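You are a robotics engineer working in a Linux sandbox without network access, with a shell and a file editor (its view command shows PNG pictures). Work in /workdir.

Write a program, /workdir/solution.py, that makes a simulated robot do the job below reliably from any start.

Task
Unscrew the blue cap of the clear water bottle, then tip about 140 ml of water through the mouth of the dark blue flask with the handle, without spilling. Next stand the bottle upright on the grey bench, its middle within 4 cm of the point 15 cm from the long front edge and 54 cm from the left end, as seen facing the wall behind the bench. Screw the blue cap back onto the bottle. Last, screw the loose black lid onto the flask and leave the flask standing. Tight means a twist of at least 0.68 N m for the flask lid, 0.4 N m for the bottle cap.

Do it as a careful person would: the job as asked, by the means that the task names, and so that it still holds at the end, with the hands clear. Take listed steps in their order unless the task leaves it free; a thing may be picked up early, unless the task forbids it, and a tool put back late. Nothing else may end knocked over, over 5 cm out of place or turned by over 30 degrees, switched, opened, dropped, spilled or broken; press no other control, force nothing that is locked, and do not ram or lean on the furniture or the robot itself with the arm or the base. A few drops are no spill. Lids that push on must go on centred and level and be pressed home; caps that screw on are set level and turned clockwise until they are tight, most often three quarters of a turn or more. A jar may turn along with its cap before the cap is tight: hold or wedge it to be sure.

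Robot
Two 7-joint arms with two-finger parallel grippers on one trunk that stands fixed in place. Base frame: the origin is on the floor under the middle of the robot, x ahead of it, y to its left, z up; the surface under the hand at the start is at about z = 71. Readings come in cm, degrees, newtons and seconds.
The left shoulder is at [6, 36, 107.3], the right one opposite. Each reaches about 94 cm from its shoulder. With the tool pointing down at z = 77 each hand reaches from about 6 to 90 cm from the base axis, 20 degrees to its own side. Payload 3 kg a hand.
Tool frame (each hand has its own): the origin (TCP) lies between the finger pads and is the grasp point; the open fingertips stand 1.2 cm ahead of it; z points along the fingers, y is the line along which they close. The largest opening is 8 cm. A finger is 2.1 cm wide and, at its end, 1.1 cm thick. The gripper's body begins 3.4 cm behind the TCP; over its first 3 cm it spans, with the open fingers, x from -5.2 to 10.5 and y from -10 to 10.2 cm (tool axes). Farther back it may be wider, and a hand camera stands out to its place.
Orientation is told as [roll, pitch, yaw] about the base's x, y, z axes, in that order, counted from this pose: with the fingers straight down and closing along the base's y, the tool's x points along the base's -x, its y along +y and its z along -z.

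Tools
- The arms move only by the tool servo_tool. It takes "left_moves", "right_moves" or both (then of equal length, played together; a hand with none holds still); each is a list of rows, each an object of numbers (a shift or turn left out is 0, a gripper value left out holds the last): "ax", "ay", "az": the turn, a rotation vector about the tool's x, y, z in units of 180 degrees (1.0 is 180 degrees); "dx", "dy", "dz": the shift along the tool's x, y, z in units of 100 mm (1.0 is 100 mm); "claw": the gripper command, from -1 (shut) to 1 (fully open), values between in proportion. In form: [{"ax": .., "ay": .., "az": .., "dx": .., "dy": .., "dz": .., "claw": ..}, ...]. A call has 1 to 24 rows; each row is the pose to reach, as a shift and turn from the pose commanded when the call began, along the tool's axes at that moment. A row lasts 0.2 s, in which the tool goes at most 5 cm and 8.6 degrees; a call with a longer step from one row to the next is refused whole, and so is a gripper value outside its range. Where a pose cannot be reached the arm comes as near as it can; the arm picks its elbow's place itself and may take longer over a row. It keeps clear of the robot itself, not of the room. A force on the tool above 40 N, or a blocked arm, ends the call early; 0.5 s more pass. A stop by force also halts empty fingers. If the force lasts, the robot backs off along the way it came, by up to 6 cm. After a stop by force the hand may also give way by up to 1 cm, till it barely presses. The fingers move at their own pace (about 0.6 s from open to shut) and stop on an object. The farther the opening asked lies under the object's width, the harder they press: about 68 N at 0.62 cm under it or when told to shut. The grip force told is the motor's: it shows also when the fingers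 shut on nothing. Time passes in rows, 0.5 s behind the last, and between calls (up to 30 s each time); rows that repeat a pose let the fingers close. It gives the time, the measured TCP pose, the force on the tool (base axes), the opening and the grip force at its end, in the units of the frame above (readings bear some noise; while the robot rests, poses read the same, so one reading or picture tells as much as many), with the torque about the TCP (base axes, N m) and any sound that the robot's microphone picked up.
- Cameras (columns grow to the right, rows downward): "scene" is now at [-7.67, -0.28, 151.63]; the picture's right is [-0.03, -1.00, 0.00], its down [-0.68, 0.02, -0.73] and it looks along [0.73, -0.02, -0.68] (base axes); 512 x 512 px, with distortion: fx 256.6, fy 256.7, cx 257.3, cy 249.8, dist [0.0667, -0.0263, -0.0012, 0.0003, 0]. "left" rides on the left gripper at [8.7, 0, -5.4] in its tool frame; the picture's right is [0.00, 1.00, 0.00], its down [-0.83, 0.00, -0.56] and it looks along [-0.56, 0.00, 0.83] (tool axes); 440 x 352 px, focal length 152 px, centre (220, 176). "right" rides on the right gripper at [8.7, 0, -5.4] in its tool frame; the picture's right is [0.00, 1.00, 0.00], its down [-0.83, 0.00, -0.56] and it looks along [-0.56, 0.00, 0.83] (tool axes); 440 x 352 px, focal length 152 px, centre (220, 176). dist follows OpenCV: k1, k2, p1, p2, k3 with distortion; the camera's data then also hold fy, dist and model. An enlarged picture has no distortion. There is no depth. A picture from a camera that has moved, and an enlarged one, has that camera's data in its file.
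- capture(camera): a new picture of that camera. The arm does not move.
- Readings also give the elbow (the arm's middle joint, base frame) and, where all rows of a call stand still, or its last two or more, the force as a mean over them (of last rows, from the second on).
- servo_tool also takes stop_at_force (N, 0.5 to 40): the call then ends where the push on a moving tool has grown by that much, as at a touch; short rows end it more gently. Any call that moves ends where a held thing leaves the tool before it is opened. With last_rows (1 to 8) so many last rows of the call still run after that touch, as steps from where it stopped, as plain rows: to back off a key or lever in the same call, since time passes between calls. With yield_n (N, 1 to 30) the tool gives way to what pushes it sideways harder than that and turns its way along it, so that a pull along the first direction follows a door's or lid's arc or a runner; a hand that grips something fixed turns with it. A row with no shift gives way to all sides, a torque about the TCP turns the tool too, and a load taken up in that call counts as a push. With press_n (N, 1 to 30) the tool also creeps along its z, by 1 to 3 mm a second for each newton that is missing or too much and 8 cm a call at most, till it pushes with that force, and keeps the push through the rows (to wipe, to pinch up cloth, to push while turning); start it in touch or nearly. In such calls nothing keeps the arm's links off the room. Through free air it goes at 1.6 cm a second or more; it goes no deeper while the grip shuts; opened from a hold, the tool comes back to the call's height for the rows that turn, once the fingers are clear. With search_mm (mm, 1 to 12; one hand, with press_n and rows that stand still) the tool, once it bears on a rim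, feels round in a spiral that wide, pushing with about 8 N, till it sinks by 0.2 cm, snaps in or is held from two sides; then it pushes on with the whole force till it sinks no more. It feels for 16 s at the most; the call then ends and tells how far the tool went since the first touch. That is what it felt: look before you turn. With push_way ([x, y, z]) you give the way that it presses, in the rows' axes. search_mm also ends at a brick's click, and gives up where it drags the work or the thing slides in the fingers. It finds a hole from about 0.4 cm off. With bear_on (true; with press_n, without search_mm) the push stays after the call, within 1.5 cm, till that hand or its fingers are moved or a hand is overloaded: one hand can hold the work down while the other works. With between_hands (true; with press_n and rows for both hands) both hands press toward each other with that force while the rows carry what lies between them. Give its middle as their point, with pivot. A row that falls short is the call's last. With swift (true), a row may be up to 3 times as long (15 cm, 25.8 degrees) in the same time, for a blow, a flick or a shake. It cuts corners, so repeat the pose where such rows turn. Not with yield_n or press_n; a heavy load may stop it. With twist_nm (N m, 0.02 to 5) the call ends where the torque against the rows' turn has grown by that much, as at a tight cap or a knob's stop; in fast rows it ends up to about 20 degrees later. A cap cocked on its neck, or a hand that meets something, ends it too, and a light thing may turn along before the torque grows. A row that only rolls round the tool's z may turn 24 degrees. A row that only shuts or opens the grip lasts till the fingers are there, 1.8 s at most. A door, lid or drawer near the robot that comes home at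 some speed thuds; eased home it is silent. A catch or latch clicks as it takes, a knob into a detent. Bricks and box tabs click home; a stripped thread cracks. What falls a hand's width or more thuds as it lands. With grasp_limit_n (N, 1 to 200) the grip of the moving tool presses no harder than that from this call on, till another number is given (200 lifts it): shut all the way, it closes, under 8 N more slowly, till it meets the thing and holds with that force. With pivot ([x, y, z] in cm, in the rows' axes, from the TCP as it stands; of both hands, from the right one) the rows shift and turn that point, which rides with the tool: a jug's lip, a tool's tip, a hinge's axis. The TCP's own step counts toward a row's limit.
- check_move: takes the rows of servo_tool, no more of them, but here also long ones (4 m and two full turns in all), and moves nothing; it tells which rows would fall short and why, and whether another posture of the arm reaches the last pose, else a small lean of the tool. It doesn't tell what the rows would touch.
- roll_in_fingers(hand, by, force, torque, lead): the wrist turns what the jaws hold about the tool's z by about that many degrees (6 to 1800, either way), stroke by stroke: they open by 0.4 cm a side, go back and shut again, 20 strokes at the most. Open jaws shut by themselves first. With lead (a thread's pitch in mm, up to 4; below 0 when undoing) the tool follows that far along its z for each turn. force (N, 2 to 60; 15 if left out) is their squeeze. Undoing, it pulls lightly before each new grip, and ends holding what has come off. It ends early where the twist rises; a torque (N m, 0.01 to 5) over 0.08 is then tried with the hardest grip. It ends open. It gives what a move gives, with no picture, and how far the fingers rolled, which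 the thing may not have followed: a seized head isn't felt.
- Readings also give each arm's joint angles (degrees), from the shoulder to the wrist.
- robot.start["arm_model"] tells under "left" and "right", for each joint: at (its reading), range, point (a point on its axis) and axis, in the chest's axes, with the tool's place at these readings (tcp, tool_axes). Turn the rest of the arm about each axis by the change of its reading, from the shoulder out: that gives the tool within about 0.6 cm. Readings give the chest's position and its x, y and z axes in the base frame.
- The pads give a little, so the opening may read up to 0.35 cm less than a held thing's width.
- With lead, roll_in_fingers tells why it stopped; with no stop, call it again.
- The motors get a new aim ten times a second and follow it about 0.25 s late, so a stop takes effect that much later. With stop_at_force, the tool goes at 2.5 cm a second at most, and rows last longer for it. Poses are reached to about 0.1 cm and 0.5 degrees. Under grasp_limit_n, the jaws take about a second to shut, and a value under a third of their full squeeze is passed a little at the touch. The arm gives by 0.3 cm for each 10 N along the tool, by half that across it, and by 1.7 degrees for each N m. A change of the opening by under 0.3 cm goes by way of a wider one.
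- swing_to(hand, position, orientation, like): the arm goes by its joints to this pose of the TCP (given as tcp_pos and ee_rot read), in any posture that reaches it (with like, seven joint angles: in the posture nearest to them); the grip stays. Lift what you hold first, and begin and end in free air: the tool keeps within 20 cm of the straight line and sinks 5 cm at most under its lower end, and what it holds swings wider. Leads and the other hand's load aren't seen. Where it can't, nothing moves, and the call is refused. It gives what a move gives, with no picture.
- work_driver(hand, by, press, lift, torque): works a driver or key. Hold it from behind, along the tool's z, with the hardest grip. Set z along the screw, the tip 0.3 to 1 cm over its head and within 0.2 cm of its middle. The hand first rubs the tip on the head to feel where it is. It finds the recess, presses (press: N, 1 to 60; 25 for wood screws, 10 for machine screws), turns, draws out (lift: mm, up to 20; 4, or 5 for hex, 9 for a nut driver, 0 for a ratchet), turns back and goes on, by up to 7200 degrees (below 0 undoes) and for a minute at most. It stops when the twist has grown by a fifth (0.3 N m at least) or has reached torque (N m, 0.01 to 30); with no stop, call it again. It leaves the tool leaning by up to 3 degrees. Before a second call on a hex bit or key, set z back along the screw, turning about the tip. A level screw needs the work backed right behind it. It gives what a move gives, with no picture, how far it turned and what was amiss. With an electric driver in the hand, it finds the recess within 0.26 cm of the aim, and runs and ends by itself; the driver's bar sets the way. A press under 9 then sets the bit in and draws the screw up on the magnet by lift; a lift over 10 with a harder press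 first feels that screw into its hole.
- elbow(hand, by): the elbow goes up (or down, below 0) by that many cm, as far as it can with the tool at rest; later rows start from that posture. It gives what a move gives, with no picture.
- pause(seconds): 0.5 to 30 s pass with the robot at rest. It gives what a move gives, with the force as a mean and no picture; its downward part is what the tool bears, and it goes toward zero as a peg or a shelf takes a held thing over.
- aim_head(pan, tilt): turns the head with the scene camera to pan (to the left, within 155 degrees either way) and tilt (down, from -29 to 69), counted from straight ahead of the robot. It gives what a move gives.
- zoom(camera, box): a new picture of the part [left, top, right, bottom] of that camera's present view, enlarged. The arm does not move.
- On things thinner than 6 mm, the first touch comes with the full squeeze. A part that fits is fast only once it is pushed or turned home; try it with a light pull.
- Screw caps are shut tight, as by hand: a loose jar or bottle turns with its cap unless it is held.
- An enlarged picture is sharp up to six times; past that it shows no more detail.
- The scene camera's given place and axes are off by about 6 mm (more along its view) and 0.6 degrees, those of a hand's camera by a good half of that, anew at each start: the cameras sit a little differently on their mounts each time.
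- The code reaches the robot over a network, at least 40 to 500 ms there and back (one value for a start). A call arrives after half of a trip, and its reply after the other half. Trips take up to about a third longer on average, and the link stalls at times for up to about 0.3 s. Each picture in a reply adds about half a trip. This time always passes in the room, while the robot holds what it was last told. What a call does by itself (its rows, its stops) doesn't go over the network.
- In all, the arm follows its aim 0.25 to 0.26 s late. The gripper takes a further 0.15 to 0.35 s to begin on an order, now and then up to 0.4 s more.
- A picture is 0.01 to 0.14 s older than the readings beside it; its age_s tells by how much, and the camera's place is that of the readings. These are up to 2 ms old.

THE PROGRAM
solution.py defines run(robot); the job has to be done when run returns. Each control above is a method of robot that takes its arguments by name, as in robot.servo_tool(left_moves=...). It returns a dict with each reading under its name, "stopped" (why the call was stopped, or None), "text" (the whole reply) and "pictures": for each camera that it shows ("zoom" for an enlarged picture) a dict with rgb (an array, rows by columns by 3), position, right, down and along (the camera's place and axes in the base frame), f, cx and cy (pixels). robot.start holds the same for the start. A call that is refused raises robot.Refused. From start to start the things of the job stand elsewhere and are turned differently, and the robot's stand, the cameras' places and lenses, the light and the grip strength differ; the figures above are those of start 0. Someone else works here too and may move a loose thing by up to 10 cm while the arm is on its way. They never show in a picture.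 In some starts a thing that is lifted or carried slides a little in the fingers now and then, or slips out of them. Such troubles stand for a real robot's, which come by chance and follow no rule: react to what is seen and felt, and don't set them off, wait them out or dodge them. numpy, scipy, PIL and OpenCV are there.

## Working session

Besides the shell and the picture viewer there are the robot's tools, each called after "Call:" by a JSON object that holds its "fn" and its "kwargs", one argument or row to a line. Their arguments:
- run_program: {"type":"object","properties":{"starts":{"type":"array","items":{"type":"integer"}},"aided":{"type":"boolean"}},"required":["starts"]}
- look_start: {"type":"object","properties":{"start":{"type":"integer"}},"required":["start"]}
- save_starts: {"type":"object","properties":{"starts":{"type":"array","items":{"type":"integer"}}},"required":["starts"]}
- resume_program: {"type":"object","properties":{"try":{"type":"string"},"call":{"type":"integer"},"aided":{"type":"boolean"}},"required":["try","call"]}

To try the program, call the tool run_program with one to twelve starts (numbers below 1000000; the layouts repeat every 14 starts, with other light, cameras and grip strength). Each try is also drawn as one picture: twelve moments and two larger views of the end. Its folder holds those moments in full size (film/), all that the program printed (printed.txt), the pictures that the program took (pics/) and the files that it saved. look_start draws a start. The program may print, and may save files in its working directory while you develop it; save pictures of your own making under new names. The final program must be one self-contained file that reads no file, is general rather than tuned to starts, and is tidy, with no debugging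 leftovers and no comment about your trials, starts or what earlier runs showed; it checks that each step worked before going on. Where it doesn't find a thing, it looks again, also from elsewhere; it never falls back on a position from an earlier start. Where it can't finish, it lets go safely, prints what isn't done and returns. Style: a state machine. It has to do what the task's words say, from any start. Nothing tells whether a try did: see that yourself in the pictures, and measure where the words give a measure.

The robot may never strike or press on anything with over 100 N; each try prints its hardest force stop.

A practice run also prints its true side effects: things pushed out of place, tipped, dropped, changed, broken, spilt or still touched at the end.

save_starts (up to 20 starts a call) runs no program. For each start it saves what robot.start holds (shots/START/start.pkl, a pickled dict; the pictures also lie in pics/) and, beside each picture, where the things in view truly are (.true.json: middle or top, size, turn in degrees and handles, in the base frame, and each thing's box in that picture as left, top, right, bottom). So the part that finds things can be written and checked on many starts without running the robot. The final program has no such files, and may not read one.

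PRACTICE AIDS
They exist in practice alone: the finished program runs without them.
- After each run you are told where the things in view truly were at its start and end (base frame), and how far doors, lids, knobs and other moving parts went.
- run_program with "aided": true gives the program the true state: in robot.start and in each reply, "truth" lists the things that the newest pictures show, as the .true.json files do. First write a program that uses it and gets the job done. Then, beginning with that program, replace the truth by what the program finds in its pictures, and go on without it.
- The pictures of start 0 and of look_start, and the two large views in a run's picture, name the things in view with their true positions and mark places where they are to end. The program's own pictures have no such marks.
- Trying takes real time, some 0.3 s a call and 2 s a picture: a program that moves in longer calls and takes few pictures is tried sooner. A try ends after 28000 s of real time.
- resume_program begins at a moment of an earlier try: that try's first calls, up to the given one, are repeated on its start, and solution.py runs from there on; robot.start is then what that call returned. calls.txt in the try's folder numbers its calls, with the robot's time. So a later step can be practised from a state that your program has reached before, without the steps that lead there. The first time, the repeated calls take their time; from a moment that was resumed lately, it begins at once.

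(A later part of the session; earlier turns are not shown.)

Call:
{"fn": "run_program", "kwargs": {
  "starts": [100,102,103,106,109,112],
  "aided": true
}}

```text
start 100: the program ran to its end; ended at 406 s after 230 calls; force stops 0; side effects: none; picture: runs/009_start100/film.png
truly, at the start (base frame, cm): water bottle middle [51.4, 18.8, 82.5], turned 151.0 degrees; flask middle [49.7, 0.2, 79.5], turned 164.0 degrees; bench front top [55.0, 4.0, 71.0], turned -90.0 degrees; bottle cap middle [51.4, 18.8, 93.6], turned 151.0 degrees
truly, at the end (base frame, cm): water bottle middle [57.7, 19.4, 82.5], turned 154.0 degrees; flask middle [49.0, -3.7, 79.5], turned -93.0 degrees; bench front top [55.0, 4.0, 71.0], turned -90.0 degrees; flask lid middle [48.3, -1.7, 89.9], turned -16.0 degrees; bottle cap middle [57.7, 19.4, 93.7], turned 65.0 degrees
truly, parts that move: right front corner flap turns from 0 (shut) to 90 (open) degrees: 0 at the start, 0 to 0 on the way, 0 at the end; front wall turns from 0 (shut) to 90 (open) degrees: 0 at the start, 0 to 0 on the way, 0 at the end; left front corner flap turns from 0 (shut) to 90 (open) degrees: 3.6 at the start, 3.6 to 3.6 on the way, 3.6 at the end; right front corner flap tab turns from 0 (shut) to 60 (open) degrees: 0.1 at the start, 0.1 to 0.1 on the way, 0.1 at the end; right front corner flap turns from 0 (shut) to 90 (open) degrees: 0 at the start, 0 to 0 on the way, 0 at the end; right front corner flap turns from 0 (shut) to 90 (open) degrees: 0 at the start, 0 to 0 on the way, 0 at the end; front wall turns from 0 (shut) to 90 (open) degrees: 0 at the start, 0 to 0 on the way, 0 at the end; front wall turns from 0 (shut) to 90 (open) degrees: 0 at the start, 0 to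 0 on the way, 0 at the end
9, -16.91, 109.04] yaw 109 lean 0.0 F [-0.3, 0.6, -0.4] Tz 0.0 gap 6.78 62.1 
211 t384 set_lid>set_on R n15  [48.66, -1.76, 104.0] yaw 218 lean 0.5 F [0.8, 0.1, -0.6] Tz -0.02 gap 6.78 62.5 
   212 see flask NONE true [49.21 -1.6  88.  ] yaw -93.0 tilt 1
   213 see flask NONE true [49.21 -1.6  88.  ] yaw -93.0 tilt 1
   214 see flask (array([49.63, -1.54, 86.79]), 0.83, 'tilt 0.0') true [49.21 -1.6  88.  ] yaw -93.0 tilt 1 ERR [ 0.42  0.06 -1.21]
Trying "set_lid" anew: the flask was not where it had been.
215 t388 set_lid>set_on R n3  [48.59, -1.55, 103.86] yaw 219 lean 0.2 F [-0.4, -1.3, -0.3] Tz -0.01 gap 6.78 61.8 
   216 see flask NONE true [49.21 -1.6  88.  ] yaw -93.0 tilt 1
   217 see flask NONE true [49.21 -1.6  88.  ] yaw -93.0 tilt 1
   218 see flask (array([49.69, -1.54, 86.75]), 0.83, 'tilt 0.0') true [49.21 -1.6  88.  ] yaw -93.0 tilt 1 ERR [ 0.48  0.07 -1.25]
Trying "set_lid" anew: the flask was not where it had been.
219 t392 set_lid>set_on R n3  [48.55, -1.41, 104.09] yaw 219 lean 0.3 F [-0.8, -0.2, -0.2] Tz 0.0 gap 6.78 62.2 
   220 see flask NONE true [49.21 -1.6  88.  ] yaw -93.0 tilt 1
   221 see flask NONE true [49.21 -1.6  88.  ] yaw -93.0 tilt 1
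   222 see flask (array([49.69, -1.55, 86.76]), 0.92, 'tilt 0.0') true [49.21 -1.6  88.  ] yaw -93.0 tilt 1 ERR [ 0.48  0.06 -1.24]
Trying "set_lid" anew: the flask was not where it had been.
223 t396 set_lid>set_on R n3  [48.57, -1.5, 104.05] yaw 219 lean 0.2 F [-0.4, -0.1, -0.1] Tz 0.01 gap 6.78 62.4 
   224 see flask NONE true [49.21 -1.6  88.  ] yaw -93.0 tilt 1
   225 see flask NONE true [49.21 -1.6  88.  ] yaw -93.0 tilt 1
   226 see flask (array([49.71, -1.54, 86.73]), 0.88, 'tilt 0.0') true [49.21 -1.6  88.  ] yaw -93.0 tilt 1 ERR [ 0.5   0.07 -1.27]
Trying "set_lid" anew: the flask was not where it had been.
Giving up: the step "set_lid" keeps failing.
227 t401 let_go>free_right R n1  [48.56, -1.49, 104.05] yaw 219 lean 0.3 F [0.13, -0.14, -0.41] Tz -0.02 gap 7.97 0.1  heard: thud
228 t402 let_go>free_left L n1  [49.26, -1.63, 83.6] az -65 tilt 179.6 F [-0.23, -0.05, -0.06] Tz 0.0 gap 7.96 0.2 
229 t404 let_go>free_left L n6  [44.89, 7.38, 83.59] az -65 tilt 179.6 F [0.7, 0.3, 0.1] Tz -0.02 gap 7.96 0.1 
230 t406 let_go>free_left L n8  [44.71, 7.56, 107.64] az -65 tilt 178.6 F [1.7, 0.5, -15.5] Tz 0.03 gap 7.95 0.1 
Not done: screw the lid onto the flask.
real 1544
.
.
.
.
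.
.
.
.
.
.
.
.
.
.
.
.
.
.
.
.
.
.
.
.
.
.
.
.
.
.
.
.
.
.
.
.
.
.
.
.
.
.
.
.
.
.
.
.
.
.
.
.
.
.
.
.
.
.
.
.

start 102: the program ran to its end; ended at 344 s after 194 calls; force stops 6, the hardest at 63 N; side effects: none; picture: runs/009_start102/film.png
truly, at the start (base frame, cm): water bottle middle [49.1, 24.4, 82.5], turned -83.0 degrees; flask middle [49.8, 5.6, 79.5], turned 140.0 degrees; bench front top [50.0, 9.0, 71.0], turned -90.0 degrees; bottle cap middle [49.1, 24.4, 93.6], turned -83.0 degrees
truly, at the end (base frame, cm): water bottle middle [52.8, 24.7, 82.5], turned -85.0 degrees; flask middle [44.1, 1.9, 79.5], turned -92.0 degrees; bench front top [50.0, 9.0, 71.0], turned -90.0 degrees; bottle cap middle [52.8, 24.7, 93.7], turned -167.0 degrees; flask lid middle [44.1, 3.9, 89.9], turned 3.0 degrees; mobile phone middle [70.3, 25.0, 71.5], turned -20.0 degrees; right front corner flap tab middle [78.6, 4.7, 74.0], turned to 0.1 degrees (shut 0.0, open 60.0); front wall middle [80.0, 13.2, 74.0], turned to 0.0 degrees (shut 0.0, open 90.0); left front corner flap middle [80.0, 23.2, 74.2], turned to 3.6 degrees (shut 0.0, open 90.0); right front corner flap middle [80.2, 3.2, 74.0], turned to 0.0 degrees (shut 0.0, open 90.0)
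truly, parts that move: right front corner flap turns from 0 (shut) to 90 (open) degrees: 0 at the start, 0 to 0 on the way, 0 at the end; front wall turns from 0 (shut) to 90 (open) degrees: 0 at the start, 0 to 0 on the way, 0 at the end; right front corner flap tab turns from 0 (shut) to 60 (open) degrees: 0.1 at the start, 0.1 to 0.1 on the way, 0.1 at the end; right front corner flap turns from 0 (shut) to 90 (open) degrees: 0 at the start, 0 to 0 on the way, 0 at the end; right front corner flap turns from 0 (shut) to 90 (open) degrees: 0 at the start, 0 to 0 on the way, 0 at the end; front wall turns from 0 (shut) to 90 (open) degrees: 0 at the start, 0 to 0 on the way, 0 at the end; front wall turns from 0 (shut) to 90 (open) degrees: 0 at the start, 0 to 0 on the way, 0 at the end; left front corner flap tab turns from 0 (shut) to 60 (open) degrees: -0 at the start, -0 to -0 on the way, -0 at the end
ng
Trying "inspect" anew: stopped in row 8 (right hand): the force on the tool passed its limit at 40 N (the readings are from after the stop); the commanded pose is now the measured one.
189 t337 inspect>free_left L n3  [40.09, 13.88, 107.98] az -65 tilt 178.7 F [-0.6, 0.1, -0.1] Tz 0.0 gap 8.01 0.2 
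190 t339 inspect>watch R n8  [46.14, 6.07, 100.26] yaw 19 lean 2.7 F [1.6, -2.7, 1.0] Tz -0.04 gap 8.0 0.1 STOP row 4 (right hand): the force on the tool passed its limit at 63 N (the reading
Trying "inspect" anew: stopped in row 4 (right hand): the force on the tool passed its limit at 63 N (the readings are from after the stop) (hand on the other arm); the commanded pose is now the measured one.
191 t340 inspect>watch R n7  [47.86, 7.9, 100.61] yaw 28 lean 3.0 F [2.5, -3.6, -1.6] Tz -0.21 gap 8.0 0.1 STOP row 4 (right hand): the force on the tool passed its limit at 62 N (the reading
Trying "inspect" anew: stopped in row 4 (right hand): the force on the tool passed its limit at 62 N (the readings are from after the stop) (hand on the other arm); the commanded pose is now the measured one.
192 t342 inspect>watch R n6  [48.94, 9.72, 101.52] yaw 34 lean 2.3 F [1.5, -3.8, 1.4] Tz 0.03 gap 8.0 0.1 STOP row 4 (right hand): the force on the tool passed its limit at 61 N (the reading
Trying "inspect" anew: stopped in row 4 (right hand): the force on the tool passed its limit at 61 N (the readings are from after the stop) (hand on the other arm); the commanded pose is now the measured one.
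193 t343 inspect>watch R n5  [49.98, 11.5, 102.11] yaw 41 lean 2.0 F [-2.1, -7.6, 1.3] Tz 0.53 gap 8.0 0.0 STOP row 4 (left hand): the force on the tool passed its limit at 45 N (the readings
Trying "inspect" anew: stopped in row 4 (left hand): the force on the tool passed its limit at 45 N (the readings are from after the stop) (hand on the other arm); the commanded pose is now the measured one.
194 t344 inspect>watch R n5  [50.7, 13.51, 102.64] yaw 46 lean 1.8 F [1.3, -5.3, -1.6] Tz 0.17 gap 8.0 0.0 STOP row 4 (left hand): the force on the tool passed its limit at 47 N (the readings
Trying "inspect" anew: stopped in row 4 (left hand): the force on the tool passed its limit at 47 N (the readings are from after the stop) (hand on the other arm); the commanded pose is now the measured one.
Giving up: the step "inspect" keeps failing.
All steps are done.
real 1357
.
.
.
.
.
.
.
.
.
.
.
.
.
.
.
.
.
.
.
.
.
.
.
.
.
.
.
.
.
.
.
.
.
.
.
.
.
.
.
.
.
.
.
.
.
.
.
.
.
.
.
.
.
.
.
.
.
.
.
.

start 103: the program ran to its end; ended at 139 s after 113 calls; force stops 1, the hardest at 44 N; side effects: none; picture: runs/009_start103/film.png
truly, at the start (base frame, cm): water bottle middle [66.4, 20.5, 82.5], turned -18.0 degrees; flask middle [77.6, 0.7, 79.5], turned -105.0 degrees; bench front top [75.0, 4.0, 71.0], turned -90.0 degrees; bottle cap middle [66.4, 20.5, 93.6], turned -18.0 degrees
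truly, at the end (base frame, cm): water bottle middle [66.2, 20.4, 82.5], turned -18.0 degrees; flask middle [67.9, -3.7, 79.5], turned -96.0 degrees; bench front top [75.0, 4.0, 71.0], turned -90.0 degrees; bottle cap middle [66.2, 20.4, 93.6], turned -18.0 degrees; mobile phone middle [95.3, 20.0, 71.5], turned -20.0 degrees
truly, parts that move: right front corner flap turns from 0 (shut) to 90 (open) degrees: 0 at the start, 0 to 0 on the way, 0 at the end; right front corner flap turns from 0 (shut) to 90 (open) degrees: 0 at the start, 0 to 0 on the way, 0 at the end; front wall turns from 0 (shut) to 90 (open) degrees: 0 at the start, 0 to 0 on the way, 0 at the end; front wall turns from 0 (shut) to 90 (open) degrees: 0 at the start, 0 to 0 on the way, 0 at the end; right front corner flap tab turns from 0 (shut) to 60 (open) degrees: 0.1 at the start, 0.1 to 0.1 on the way, 0.1 at the end; left front corner flap tab turns from 0 (shut) to 60 (open) degrees: -0 at the start, -0 to -0 on the way, -0 at the end; left front corner flap turns from 0 (shut) to 90 (open) degrees: 3.6 at the start, 3.6 to 3.6 on the way, 3.6 at the end; left front corner flap turns from 0 (shut) to 90 (open) degrees: 1.1 at the start, 1.1 to 1.1 on the way, 1.1 at the end
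meet the other arm; short by 1.2 cm and 1.0 degrees)
109 t132 unscrew_cap>reach_down R n1 grasp=200.0 [65.98, 20.15, 101.35] yaw -24 lean 46.9 F [0.0, 0.02, 0.22] Tz -0.02 gap 0.0 44.9 
Trying "unscrew_cap" anew: the right hand missed the cap.
Giving up: the step "unscrew_cap" keeps failing.
110 t134 let_go>free_right R n1  [65.97, 20.15, 101.35] yaw -24 lean 46.9 F [0.04, 0.25, 0.11] Tz 0.03 gap 8.02 0.0 
111 t134 let_go>free_left L n1  [66.12, 20.67, 81.02] az -70 tilt 0.2 F [0.03, 0.28, -0.13] Tz 0.03 gap 7.98 0.0 
112 t136 let_go>free_left L n7  [62.59, 30.33, 81.02] az -70 tilt 0.2 F [0.6, 0.0, 0.3] Tz -0.02 gap 7.98 0.0 
113 t139 let_go>free_left L n8  [62.4, 30.81, 105.54] az -69 tilt 2.0 F [-1.4, 1.5, -0.3] Tz -0.06 gap 7.98 0.2 STOP row 8 (right hand): the force on the tool passed its limit at 44 N (the reading
Traceback (most recent call last):
  File "solution.py", line 1063, in run
    raise Stuck(f'the step "{state.__name__}" keeps failing')
<run_path>.Stuck: the step "unscrew_cap" keeps failing

During handling of the above exception, another exception occurred:

Traceback (most recent call last):
  File "solution.py", line 1120, in run
    Job(robot).run()
    ~~~~~~~~~~~~~~^^
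  File "solution.py", line 1070, in run
    self.let_go()
    ~~~~~~~~~~~^^
  File "solution.py", line 1055, in let_go
    self.free_left()
    ~~~~~~~~~~~~~~^^
  File "solution.py", line 636, in free_left
    self.left.rise(LEFT_OVERHEAD)
    ~~~~~~~~~~~~~~^^^^^^^^^^^^^^^
  File "solution.py", line 446, in rise
    self.move(drawn_in(at_height(p, height), R) if self.side == 'right' else at_height(p, height))
    ~~~~~~~~~^^^^^^^^^^^^^^^^^^^^^^^^^^^^^^^^^^^^^^^^^^^^^^^^^^^^^^^^^^^^^^^^^^^^^^^^^^^^^^^^^^^^^
  File "solution.py", line 437, in move
    return self.play([(p0 + (p - p0) * s, rot(UP, spin * s) @ Rotation.from_rotvec(rest * s).as_matrix() @ R0)
           ~~~~~~~~~^^^^^^^^^^^^^^^^^^^^^^^^^^^^^^^^^^^^^^^^^^^^^^^^^^^^^^^^^^^^^^^^^^^^^^^^^^^^^^^^^^^^^^^^^^
  File "solution.py", line 422, in play
    raise Setback(stopped)
<run_path>.Setback: stopped in row 8 (right hand): the force on the tool passed its limit at 44 N (the readings are from after the stop) (hand on the other arm); the commanded pose is now the measured one
real 338
.
.
.
.
.
.
.
.
.
.
.
.
.
.
.
.
.
.
.
.
.
.
.
.
.
.
.
.
.
.
.
.
.
.
.
.
.
.
.
.
.
.
.
.
.
.
.
.
.
.
.
.
.
.
.
.
.
.
.
.

start 106: the program ran to its end; ended at 546 s after 262 calls; force stops 1, the hardest at 40 N; side effects: none; picture: runs/009_start106/film.png
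truly, at the start (base frame, cm): water bottle middle [54.2, 25.0, 82.5], turned 8.0 degrees; flask middle [58.6, 10.1, 79.5], turned -170.0 degrees; bench front top [60.0, 9.0, 71.0], turned -90.0 degrees; bottle cap middle [54.2, 25.0, 93.6], turned 8.0 degrees; flask lid middle [59.0, -12.9, 72.8], turned -90.0 degrees
truly, at the end (base frame, cm): water bottle middle [61.1, 23.3, 82.5], turned 4.0 degrees; flask middle [53.9, 1.3, 79.5], turned -90.0 degrees; bench front top [60.0, 9.0, 71.0], turned -90.0 degrees; flask lid middle [53.8, 3.2, 90.2], turned 42.0 degrees; bottle cap middle [61.1, 23.3, 93.7], turned 159.0 degrees; right front corner flap tab middle [88.6, 4.7, 74.0], turned to 0.1 degrees (shut 0.0, open 60.0); mobile phone middle [80.3, 25.0, 71.5], turned -20.0 degrees; right front corner flap middle [90.0, 3.7, 73.9], turned to 0.0 degrees (shut 0.0, open 90.0); marker cap middle [75.1, -23.9, 72.0], turned 179.0 degrees; right front corner flap middle [90.2, 3.2, 74.0], turned to 0.0 degrees (shut 0.0, open 90.0)
truly, parts that move: right front corner flap turns from 0 (shut) to 90 (open) degrees: 0 at the start, 0 to 0 on the way, 0 at the end; front wall turns from 0 (shut) to 90 (open) degrees: 0 at the start, 0 to 0 on the way, 0 at the end; front wall turns from 0 (shut) to 90 (open) degrees: 0 at the start, 0 to 0 on the way, 0 at the end; front wall turns from 0 (shut) to 90 (open) degrees: 0 at the start, 0 to 0 on the way, 0 at the end; left front corner flap tab turns from 0 (shut) to 60 (open) degrees: -0 at the start, -0 to -0 on the way, -0 at the end; left front corner flap turns from 0 (shut) to 90 (open) degrees: 3.6 at the start, 3.6 to 3.6 on the way, 3.6 at the end; left front corner flap turns from 0 (shut) to 90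 (open) degrees: 1.1 at the start, 1.1 to 1.1 on the way, 1.1 at the end; left front corner flap turns from 0 (shut) to 90 (open) degrees: 3.6 at the start, 3.6 to 3.6 on the way, 3.6 at the end
82 59.4 
244 t520 screw_lid>screw_down R n1  [53.87, 3.59, 90.3] yaw -52 lean 1.2 F [1.7, -1.1, -3.2] Tz 0.06 gap 6.82 58.8 
245 t522 screw_lid>screw_down>grip_anew R n1  [53.89, 3.53, 90.41] yaw -52 lean 0.9 F [0.03, -0.24, -0.75] Tz 0.03 gap 8.01 0.0 
246 t524 screw_lid>screw_down>grip_anew R n10  [53.79, 3.43, 90.34] yaw 130 lean 0.9 F [-0.1, 0.7, 0.0] Tz -0.01 gap 8.01 0.1 
247 t526 screw_lid>screw_down>grip_anew R n3  [53.93, 3.44, 90.22] yaw 129 lean 0.1 F [0.0, 0.2, -1.0] Tz 0.03 gap 8.01 0.0 
248 t528 screw_lid>screw_down>grip_anew R n1 grasp=200.0 [53.9, 3.41, 90.22] yaw 129 lean 0.2 F [-0.74, -1.11, 0.22] Tz 0.01 gap 6.98 60.3 
249 t529 screw_lid>screw_down R n1  [53.88, 3.4, 90.21] yaw 125 lean 0.3 F [-1.6, -0.5, -0.5] Tz 0.05 gap 6.98 60.1 
250 t530 screw_lid>screw_down R n1  [53.91, 3.43, 90.21] yaw 122 lean 0.2 F [-1.9, -2.2, 0.4] Tz 0.05 gap 6.98 60.1 
251 t531 screw_lid>screw_down R n1  [53.93, 3.44, 90.21] yaw 117 lean 0.2 F [-3.0, -2.6, 1.4] Tz 0.06 gap 6.98 59.9 
252 t532 screw_lid>screw_down R n1  [53.9, 3.43, 90.2] yaw 113 lean 0.3 F [-2.3, -1.2, 0.1] Tz 0.02 gap 6.98 59.9 
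253 t533 screw_lid>screw_down R n1  [53.88, 3.47, 90.2] yaw 110 lean 0.4 F [-1.9, -2.8, 0.7] Tz 0.04 gap 6.98 59.6 
254 t534 screw_lid>screw_down R n1  [53.87, 3.45, 90.19] yaw 105 lean 0.4 F [-1.4, -2.8, 0.3] Tz 0.07 gap 6.98 60.0 
255 t535 screw_lid>screw_down R n1  [53.87, 3.45, 90.19] yaw 101 lean 0.4 F [-1.3, -2.4, 0.3] Tz 0.07 gap 6.98 59.2 
256 t536 screw_lid>screw_down R n1  [53.94, 3.49, 90.32] yaw 101 lean 0.4 F [-0.56, -0.6, -0.56] Tz 0.01 gap 8.03 0.0 
257 t538 screw_lid>screw_down R n4  [53.99, 3.48, 97.14] yaw 101 lean 0.4 F [-0.1, -0.7, 1.0] Tz 0.03 gap 8.03 0.1 
   258 see lid (array([53.91,  3.55, 88.4 ]), 0.87, 'tilt 0.0') true [53.8  3.4 88.4] yaw 42.0 tilt 1 ERR [ 0.11  0.15 -0.  ]
Giving up: the lid does not get tight.
259 t540 let_go>free_right R n3  [53.94, 3.41, 99.52] yaw 101 lean 0.4 F [0.2, -0.4, -0.4] Tz 0.0 gap 8.03 0.1 
260 t541 let_go>free_left L n1  [53.7, 3.7, 83.45] az -60 tilt 179.8 F [0.01, -0.27, -0.23] Tz 0.03 gap 7.98 0.1 
261 t544 let_go>free_left L n7  [48.68, 12.63, 83.37] az -60 tilt 179.8 F [0.5, -1.0, 0.6] Tz 0.02 gap 7.98 0.1 
262 t546 let_go>free_left L n8  [48.65, 12.56, 108.1] az -60 tilt 179.8 F [0.0, -0.1, 0.6] Tz 0.01 gap 7.98 0.0 
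Not done: pour the water; screw the lid onto the flask.
real 2150
.
.
.
.
.
.
.
.
.
.
.
.
.
.
.
.
.
.
.
.
.
.
.
.
.
.
.
.
.
.
.
.
.
.
.
.
.
.
.
.
.
.
.
.
.
.
.
.
.
.
.
.
.
.
.
.
.
.
.
.

start 109: the program ran to its end; ended at 441 s after 237 calls; force stops 6, the hardest at 45 N; side effects: none; picture: runs/009_start109/film.png
truly, at the start (base frame, cm): water bottle middle [48.6, 18.7, 82.5], turned 47.0 degrees; flask middle [47.1, -5.5, 79.5], turned -127.0 degrees; bench front top [55.0, 4.0, 71.0], turned -90.0 degrees; bottle cap middle [48.6, 18.7, 93.6], turned 47.0 degrees; flask lid middle [54.0, -17.9, 72.8], turned -90.0 degrees
truly, at the end (base frame, cm): water bottle middle [57.0, 19.3, 82.5], turned 47.0 degrees; flask middle [47.4, -3.3, 79.5], turned -92.0 degrees; bench front top [55.0, 4.0, 71.0], turned -90.0 degrees; bottle cap middle [57.0, 19.3, 93.7], turned -39.0 degrees; flask lid middle [47.4, -1.3, 89.9], turned -17.0 degrees; mobile phone middle [75.3, 20.0, 71.5], turned -20.0 degrees
truly, parts that move: right front corner flap turns from 0 (shut) to 90 (open) degrees: 0 at the start, 0 to 0 on the way, 0 at the end; front wall turns from 0 (shut) to 90 (open) degrees: 0 at the start, 0 to 0 on the way, 0 at the end; front wall turns from 0 (shut) to 90 (open) degrees: 0 at the start, 0 to 0 on the way, 0 at the end; front wall turns from 0 (shut) to 90 (open) degrees: 0 at the start, 0 to 0 on the way, 0 at the end; left front corner flap tab turns from 0 (shut) to 60 (open) degrees: -0 at the start, -0 to -0 on the way, -0 at the end; left front corner flap turns from 0 (shut) to 90 (open) degrees: 3.6 at the start, 3.6 to 3.6 on the way, 3.6 at the end; left front corner flap turns from 0 (shut)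 to 90 (open) degrees: 3.6 at the start, 3.6 to 3.6 on the way, 3.6 at the end; left front corner flap turns from 0 (shut) to 90 (open) degrees: 1.1 at the start, 1.1 to 1.1 on the way, 1.1 at the end
left L n4  [43.17, 8.53, 106.53] az -64 tilt 177.2 F [8.8, -1.5, -34.4] Tz 0.26 gap 7.95 0.1 
231 t433 inspect>watch R n6  [47.65, 0.56, 102.72] yaw 53 lean 8.4 F [-0.2, 0.2, 0.6] Tz -0.04 gap 8.0 0.0 STOP row 3 (right hand): the force on the tool passed its limit at 43 N (the reading
Trying "inspect" anew: stopped in row 3 (right hand): the force on the tool passed its limit at 43 N (the readings are from after the stop) (hand on the other arm); the commanded pose is now the measured one.
232 t434 inspect>free_left L n3  [43.42, 9.15, 107.68] az -64 tilt 176.4 F [1.5, -0.1, -13.3] Tz 0.07 gap 8.0 0.0 
233 t435 inspect>watch R n6  [48.63, 1.96, 103.52] yaw 53 lean 8.9 F [0.3, -0.7, 0.5] Tz 0.01 gap 8.0 0.1 STOP row 3 (right hand): the force on the tool passed its limit at 40 N (the reading
Trying "inspect" anew: stopped in row 3 (right hand): the force on the tool passed its limit at 40 N (the readings are from after the stop); the commanded pose is now the measured one.
234 t437 inspect>watch R n6  [50.32, 5.74, 104.54] yaw 53 lean 6.7 F [-0.4, 0.5, 0.0] Tz -0.01 gap 8.0 0.1 STOP row 4 (left hand): the force on the tool passed its limit at 40 N (the readings
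Trying "inspect" anew: stopped in row 4 (left hand): the force on the tool passed its limit at 40 N (the readings are from after the stop) (hand on the other arm); the commanded pose is now the measured one.
235 t438 inspect>watch R n5  [51.92, 9.21, 105.52] yaw 52 lean 4.4 F [-0.3, 0.3, -0.3] Tz -0.05 gap 8.0 0.1 STOP row 4 (right hand): the force on the tool passed its limit at 44 N (the reading
Trying "inspect" anew: stopped in row 4 (right hand): the force on the tool passed its limit at 44 N (the readings are from after the stop) (hand on the other arm); the commanded pose is now the measured one.
236 t440 inspect>free_left L n3  [44.16, 12.68, 107.9] az -60 tilt 177.9 F [1.0, -0.2, -5.5] Tz 0.01 gap 8.01 0.1 
237 t441 inspect>watch R n4  [52.51, 10.98, 106.04] yaw 52 lean 2.8 F [-0.1, -0.7, 0.2] Tz -0.02 gap 8.0 0.0 STOP row 4 (left hand): the force on the tool passed its limit at 45 N (the readings
Trying "inspect" anew: stopped in row 4 (left hand): the force on the tool passed its limit at 45 N (the readings are from after the stop) (hand on the other arm); the commanded pose is now the measured one.
Giving up: the step "inspect" keeps failing.
All steps are done.
real 1639
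.
.
.
.
.
.
.
.
.
.
.
.
.
.
.
.
.
.
.
.
.
.
.
.
.
.
.
.
.
.
.
.
.
.
.
.
.
.
.
.
.
.
.
.
.
.
.
.
.
.
.
.
.
.
.
.
.
.
.
.

start 112: the program ran to its end; ended at 107 s after 69 calls; force stops 0; side effects: none; picture: runs/009_start112/film.png
truly, at the start (base frame, cm): water bottle middle [65.5, 16.9, 82.5], turned 157.0 degrees; flask middle [52.1, 3.5, 79.5], turned 13.0 degrees; bench front top [60.0, -1.0, 71.0], turned -90.0 degrees; bottle cap middle [65.5, 16.9, 93.6], turned 157.0 degrees; flask lid middle [59.0, -22.9, 72.8], turned -90.0 degrees
truly, at the end (base frame, cm): water bottle middle [65.5, 16.9, 82.5], turned 157.0 degrees; flask middle [52.1, 3.5, 79.5], turned 13.0 degrees; bench front top [60.0, -1.0, 71.0], turned -90.0 degrees; bottle cap middle [65.5, 16.9, 93.6], turned 157.0 degrees; flask lid middle [59.0, -22.9, 72.8], turned -90.0 degrees
n12  [44.27, -1.89, 109.96] yaw 41 lean 0.3 F [-0.5, 0.2, 0.3] Tz 0.0 gap 8.01 0.0 
   52 see flask (array([50.5 ,  2.9 , 87.81]), 1.0, 'tilt 0.0') true [50.05  3.03 88.  ] yaw 13.0 tilt 0 ERR [ 0.45 -0.12 -0.19]
   53 see flask (array([50.48,  2.89, 87.89]), 1.0, 'tilt 0.0') true [50.05  3.03 88.  ] yaw 13.0 tilt 0 ERR [ 0.42 -0.14 -0.11]
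54 t82 calibrate R n5  [45.99, -1.11, 100.11] yaw 42 lean 20.0 F [-1.1, -0.3, -0.5] Tz 0.01 gap 8.01 0.0 
   55 see flask (array([50.56,  3.01, 87.88]), 1.0, 'tilt 0.0') true [50.05  3.03 88.  ] yaw 13.0 tilt 0 ERR [ 0.5  -0.02 -0.12]
56 t86 calibrate R n16  [48.33, 1.06, 99.96] yaw 132 lean 0.3 F [-0.7, -1.0, 0.1] Tz 0.05 gap 8.01 0.1 
   57 see flask (array([50.26,  3.42, 87.87]), 1.0, 'tilt 0.0') true [50.05  3.03 88.  ] yaw 13.0 tilt 0 ERR [ 0.21  0.39 -0.13]
58 t90 calibrate R n14  [47.96, 1.38, 100.0] yaw 222 lean 0.4 F [-0.3, 0.0, -0.6] Tz 0.02 gap 8.01 0.2 
   59 see flask NONE true [50.05  3.03 88.  ] yaw 13.0 tilt 0
Trying "calibrate" anew: the flask's rim was not seen well.
60 t94 calibrate R n13  [46.27, -0.42, 105.24] yaw 127 lean 0.1 F [0.0, 0.8, 0.5] Tz 0.02 gap 8.01 0.0 
61 t97 calibrate R n12  [44.33, -1.88, 110.11] yaw 42 lean 0.1 F [0.9, 0.3, -0.1] Tz 0.03 gap 8.01 0.1 
   62 see flask (array([50.47,  2.9 , 87.83]), 1.0, 'tilt 0.0') true [50.05  3.03 88.  ] yaw 13.0 tilt 0 ERR [ 0.42 -0.12 -0.17]
   63 see flask (array([50.48,  2.91, 87.81]), 1.0, 'tilt 0.0') true [50.05  3.03 88.  ] yaw 13.0 tilt 0 ERR [ 0.42 -0.12 -0.19]
64 t99 calibrate R n5  [45.95, -1.22, 99.84] yaw 42 lean 19.4 F [0.2, 0.4, 0.2] Tz -0.02 gap 8.01 0.1 
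   65 see flask (array([50.55,  3.03, 87.89]), 1.0, 'tilt 0.0') true [50.05  3.03 88.  ] yaw 13.0 tilt 0 ERR [ 0.49  0.   -0.11]
66 t103 calibrate R n16  [48.4, 1.19, 100.07] yaw 132 lean 0.4 F [-0.9, -0.2, -0.6] Tz -0.02 gap 8.01 0.2 
   67 see flask (array([50.28,  3.39, 87.87]), 1.0, 'tilt 0.0') true [50.05  3.03 88.  ] yaw 13.0 tilt 0 ERR [ 0.23  0.36 -0.13]
68 t107 calibrate R n14  [48.08, 1.34, 100.02] yaw 222 lean 0.1 F [0.3, -0.2, 0.0] Tz 0.01 gap 8.01 0.1 
   69 see flask NONE true [50.05  3.03 88.  ] yaw 13.0 tilt 0
Trying "calibrate" anew: the flask's rim was not seen well.
Giving up: the step "calibrate" keeps failing.
Not done: unscrew the cap; pour the water; stand the bottle at its place; screw the cap back on; screw the lid onto the flask.
real 183
.
.
.
.
.
.
.
.
.
.
.
.
.
.
.
.
.
.
.
.
.
.
.
.
.
.
.
.
.
.
.
.
.
.
.
.
.
.
.
.
.
.
.
.
.
.
.
.
.
.
.
.
.
.
.
.
.
.
.
.
```

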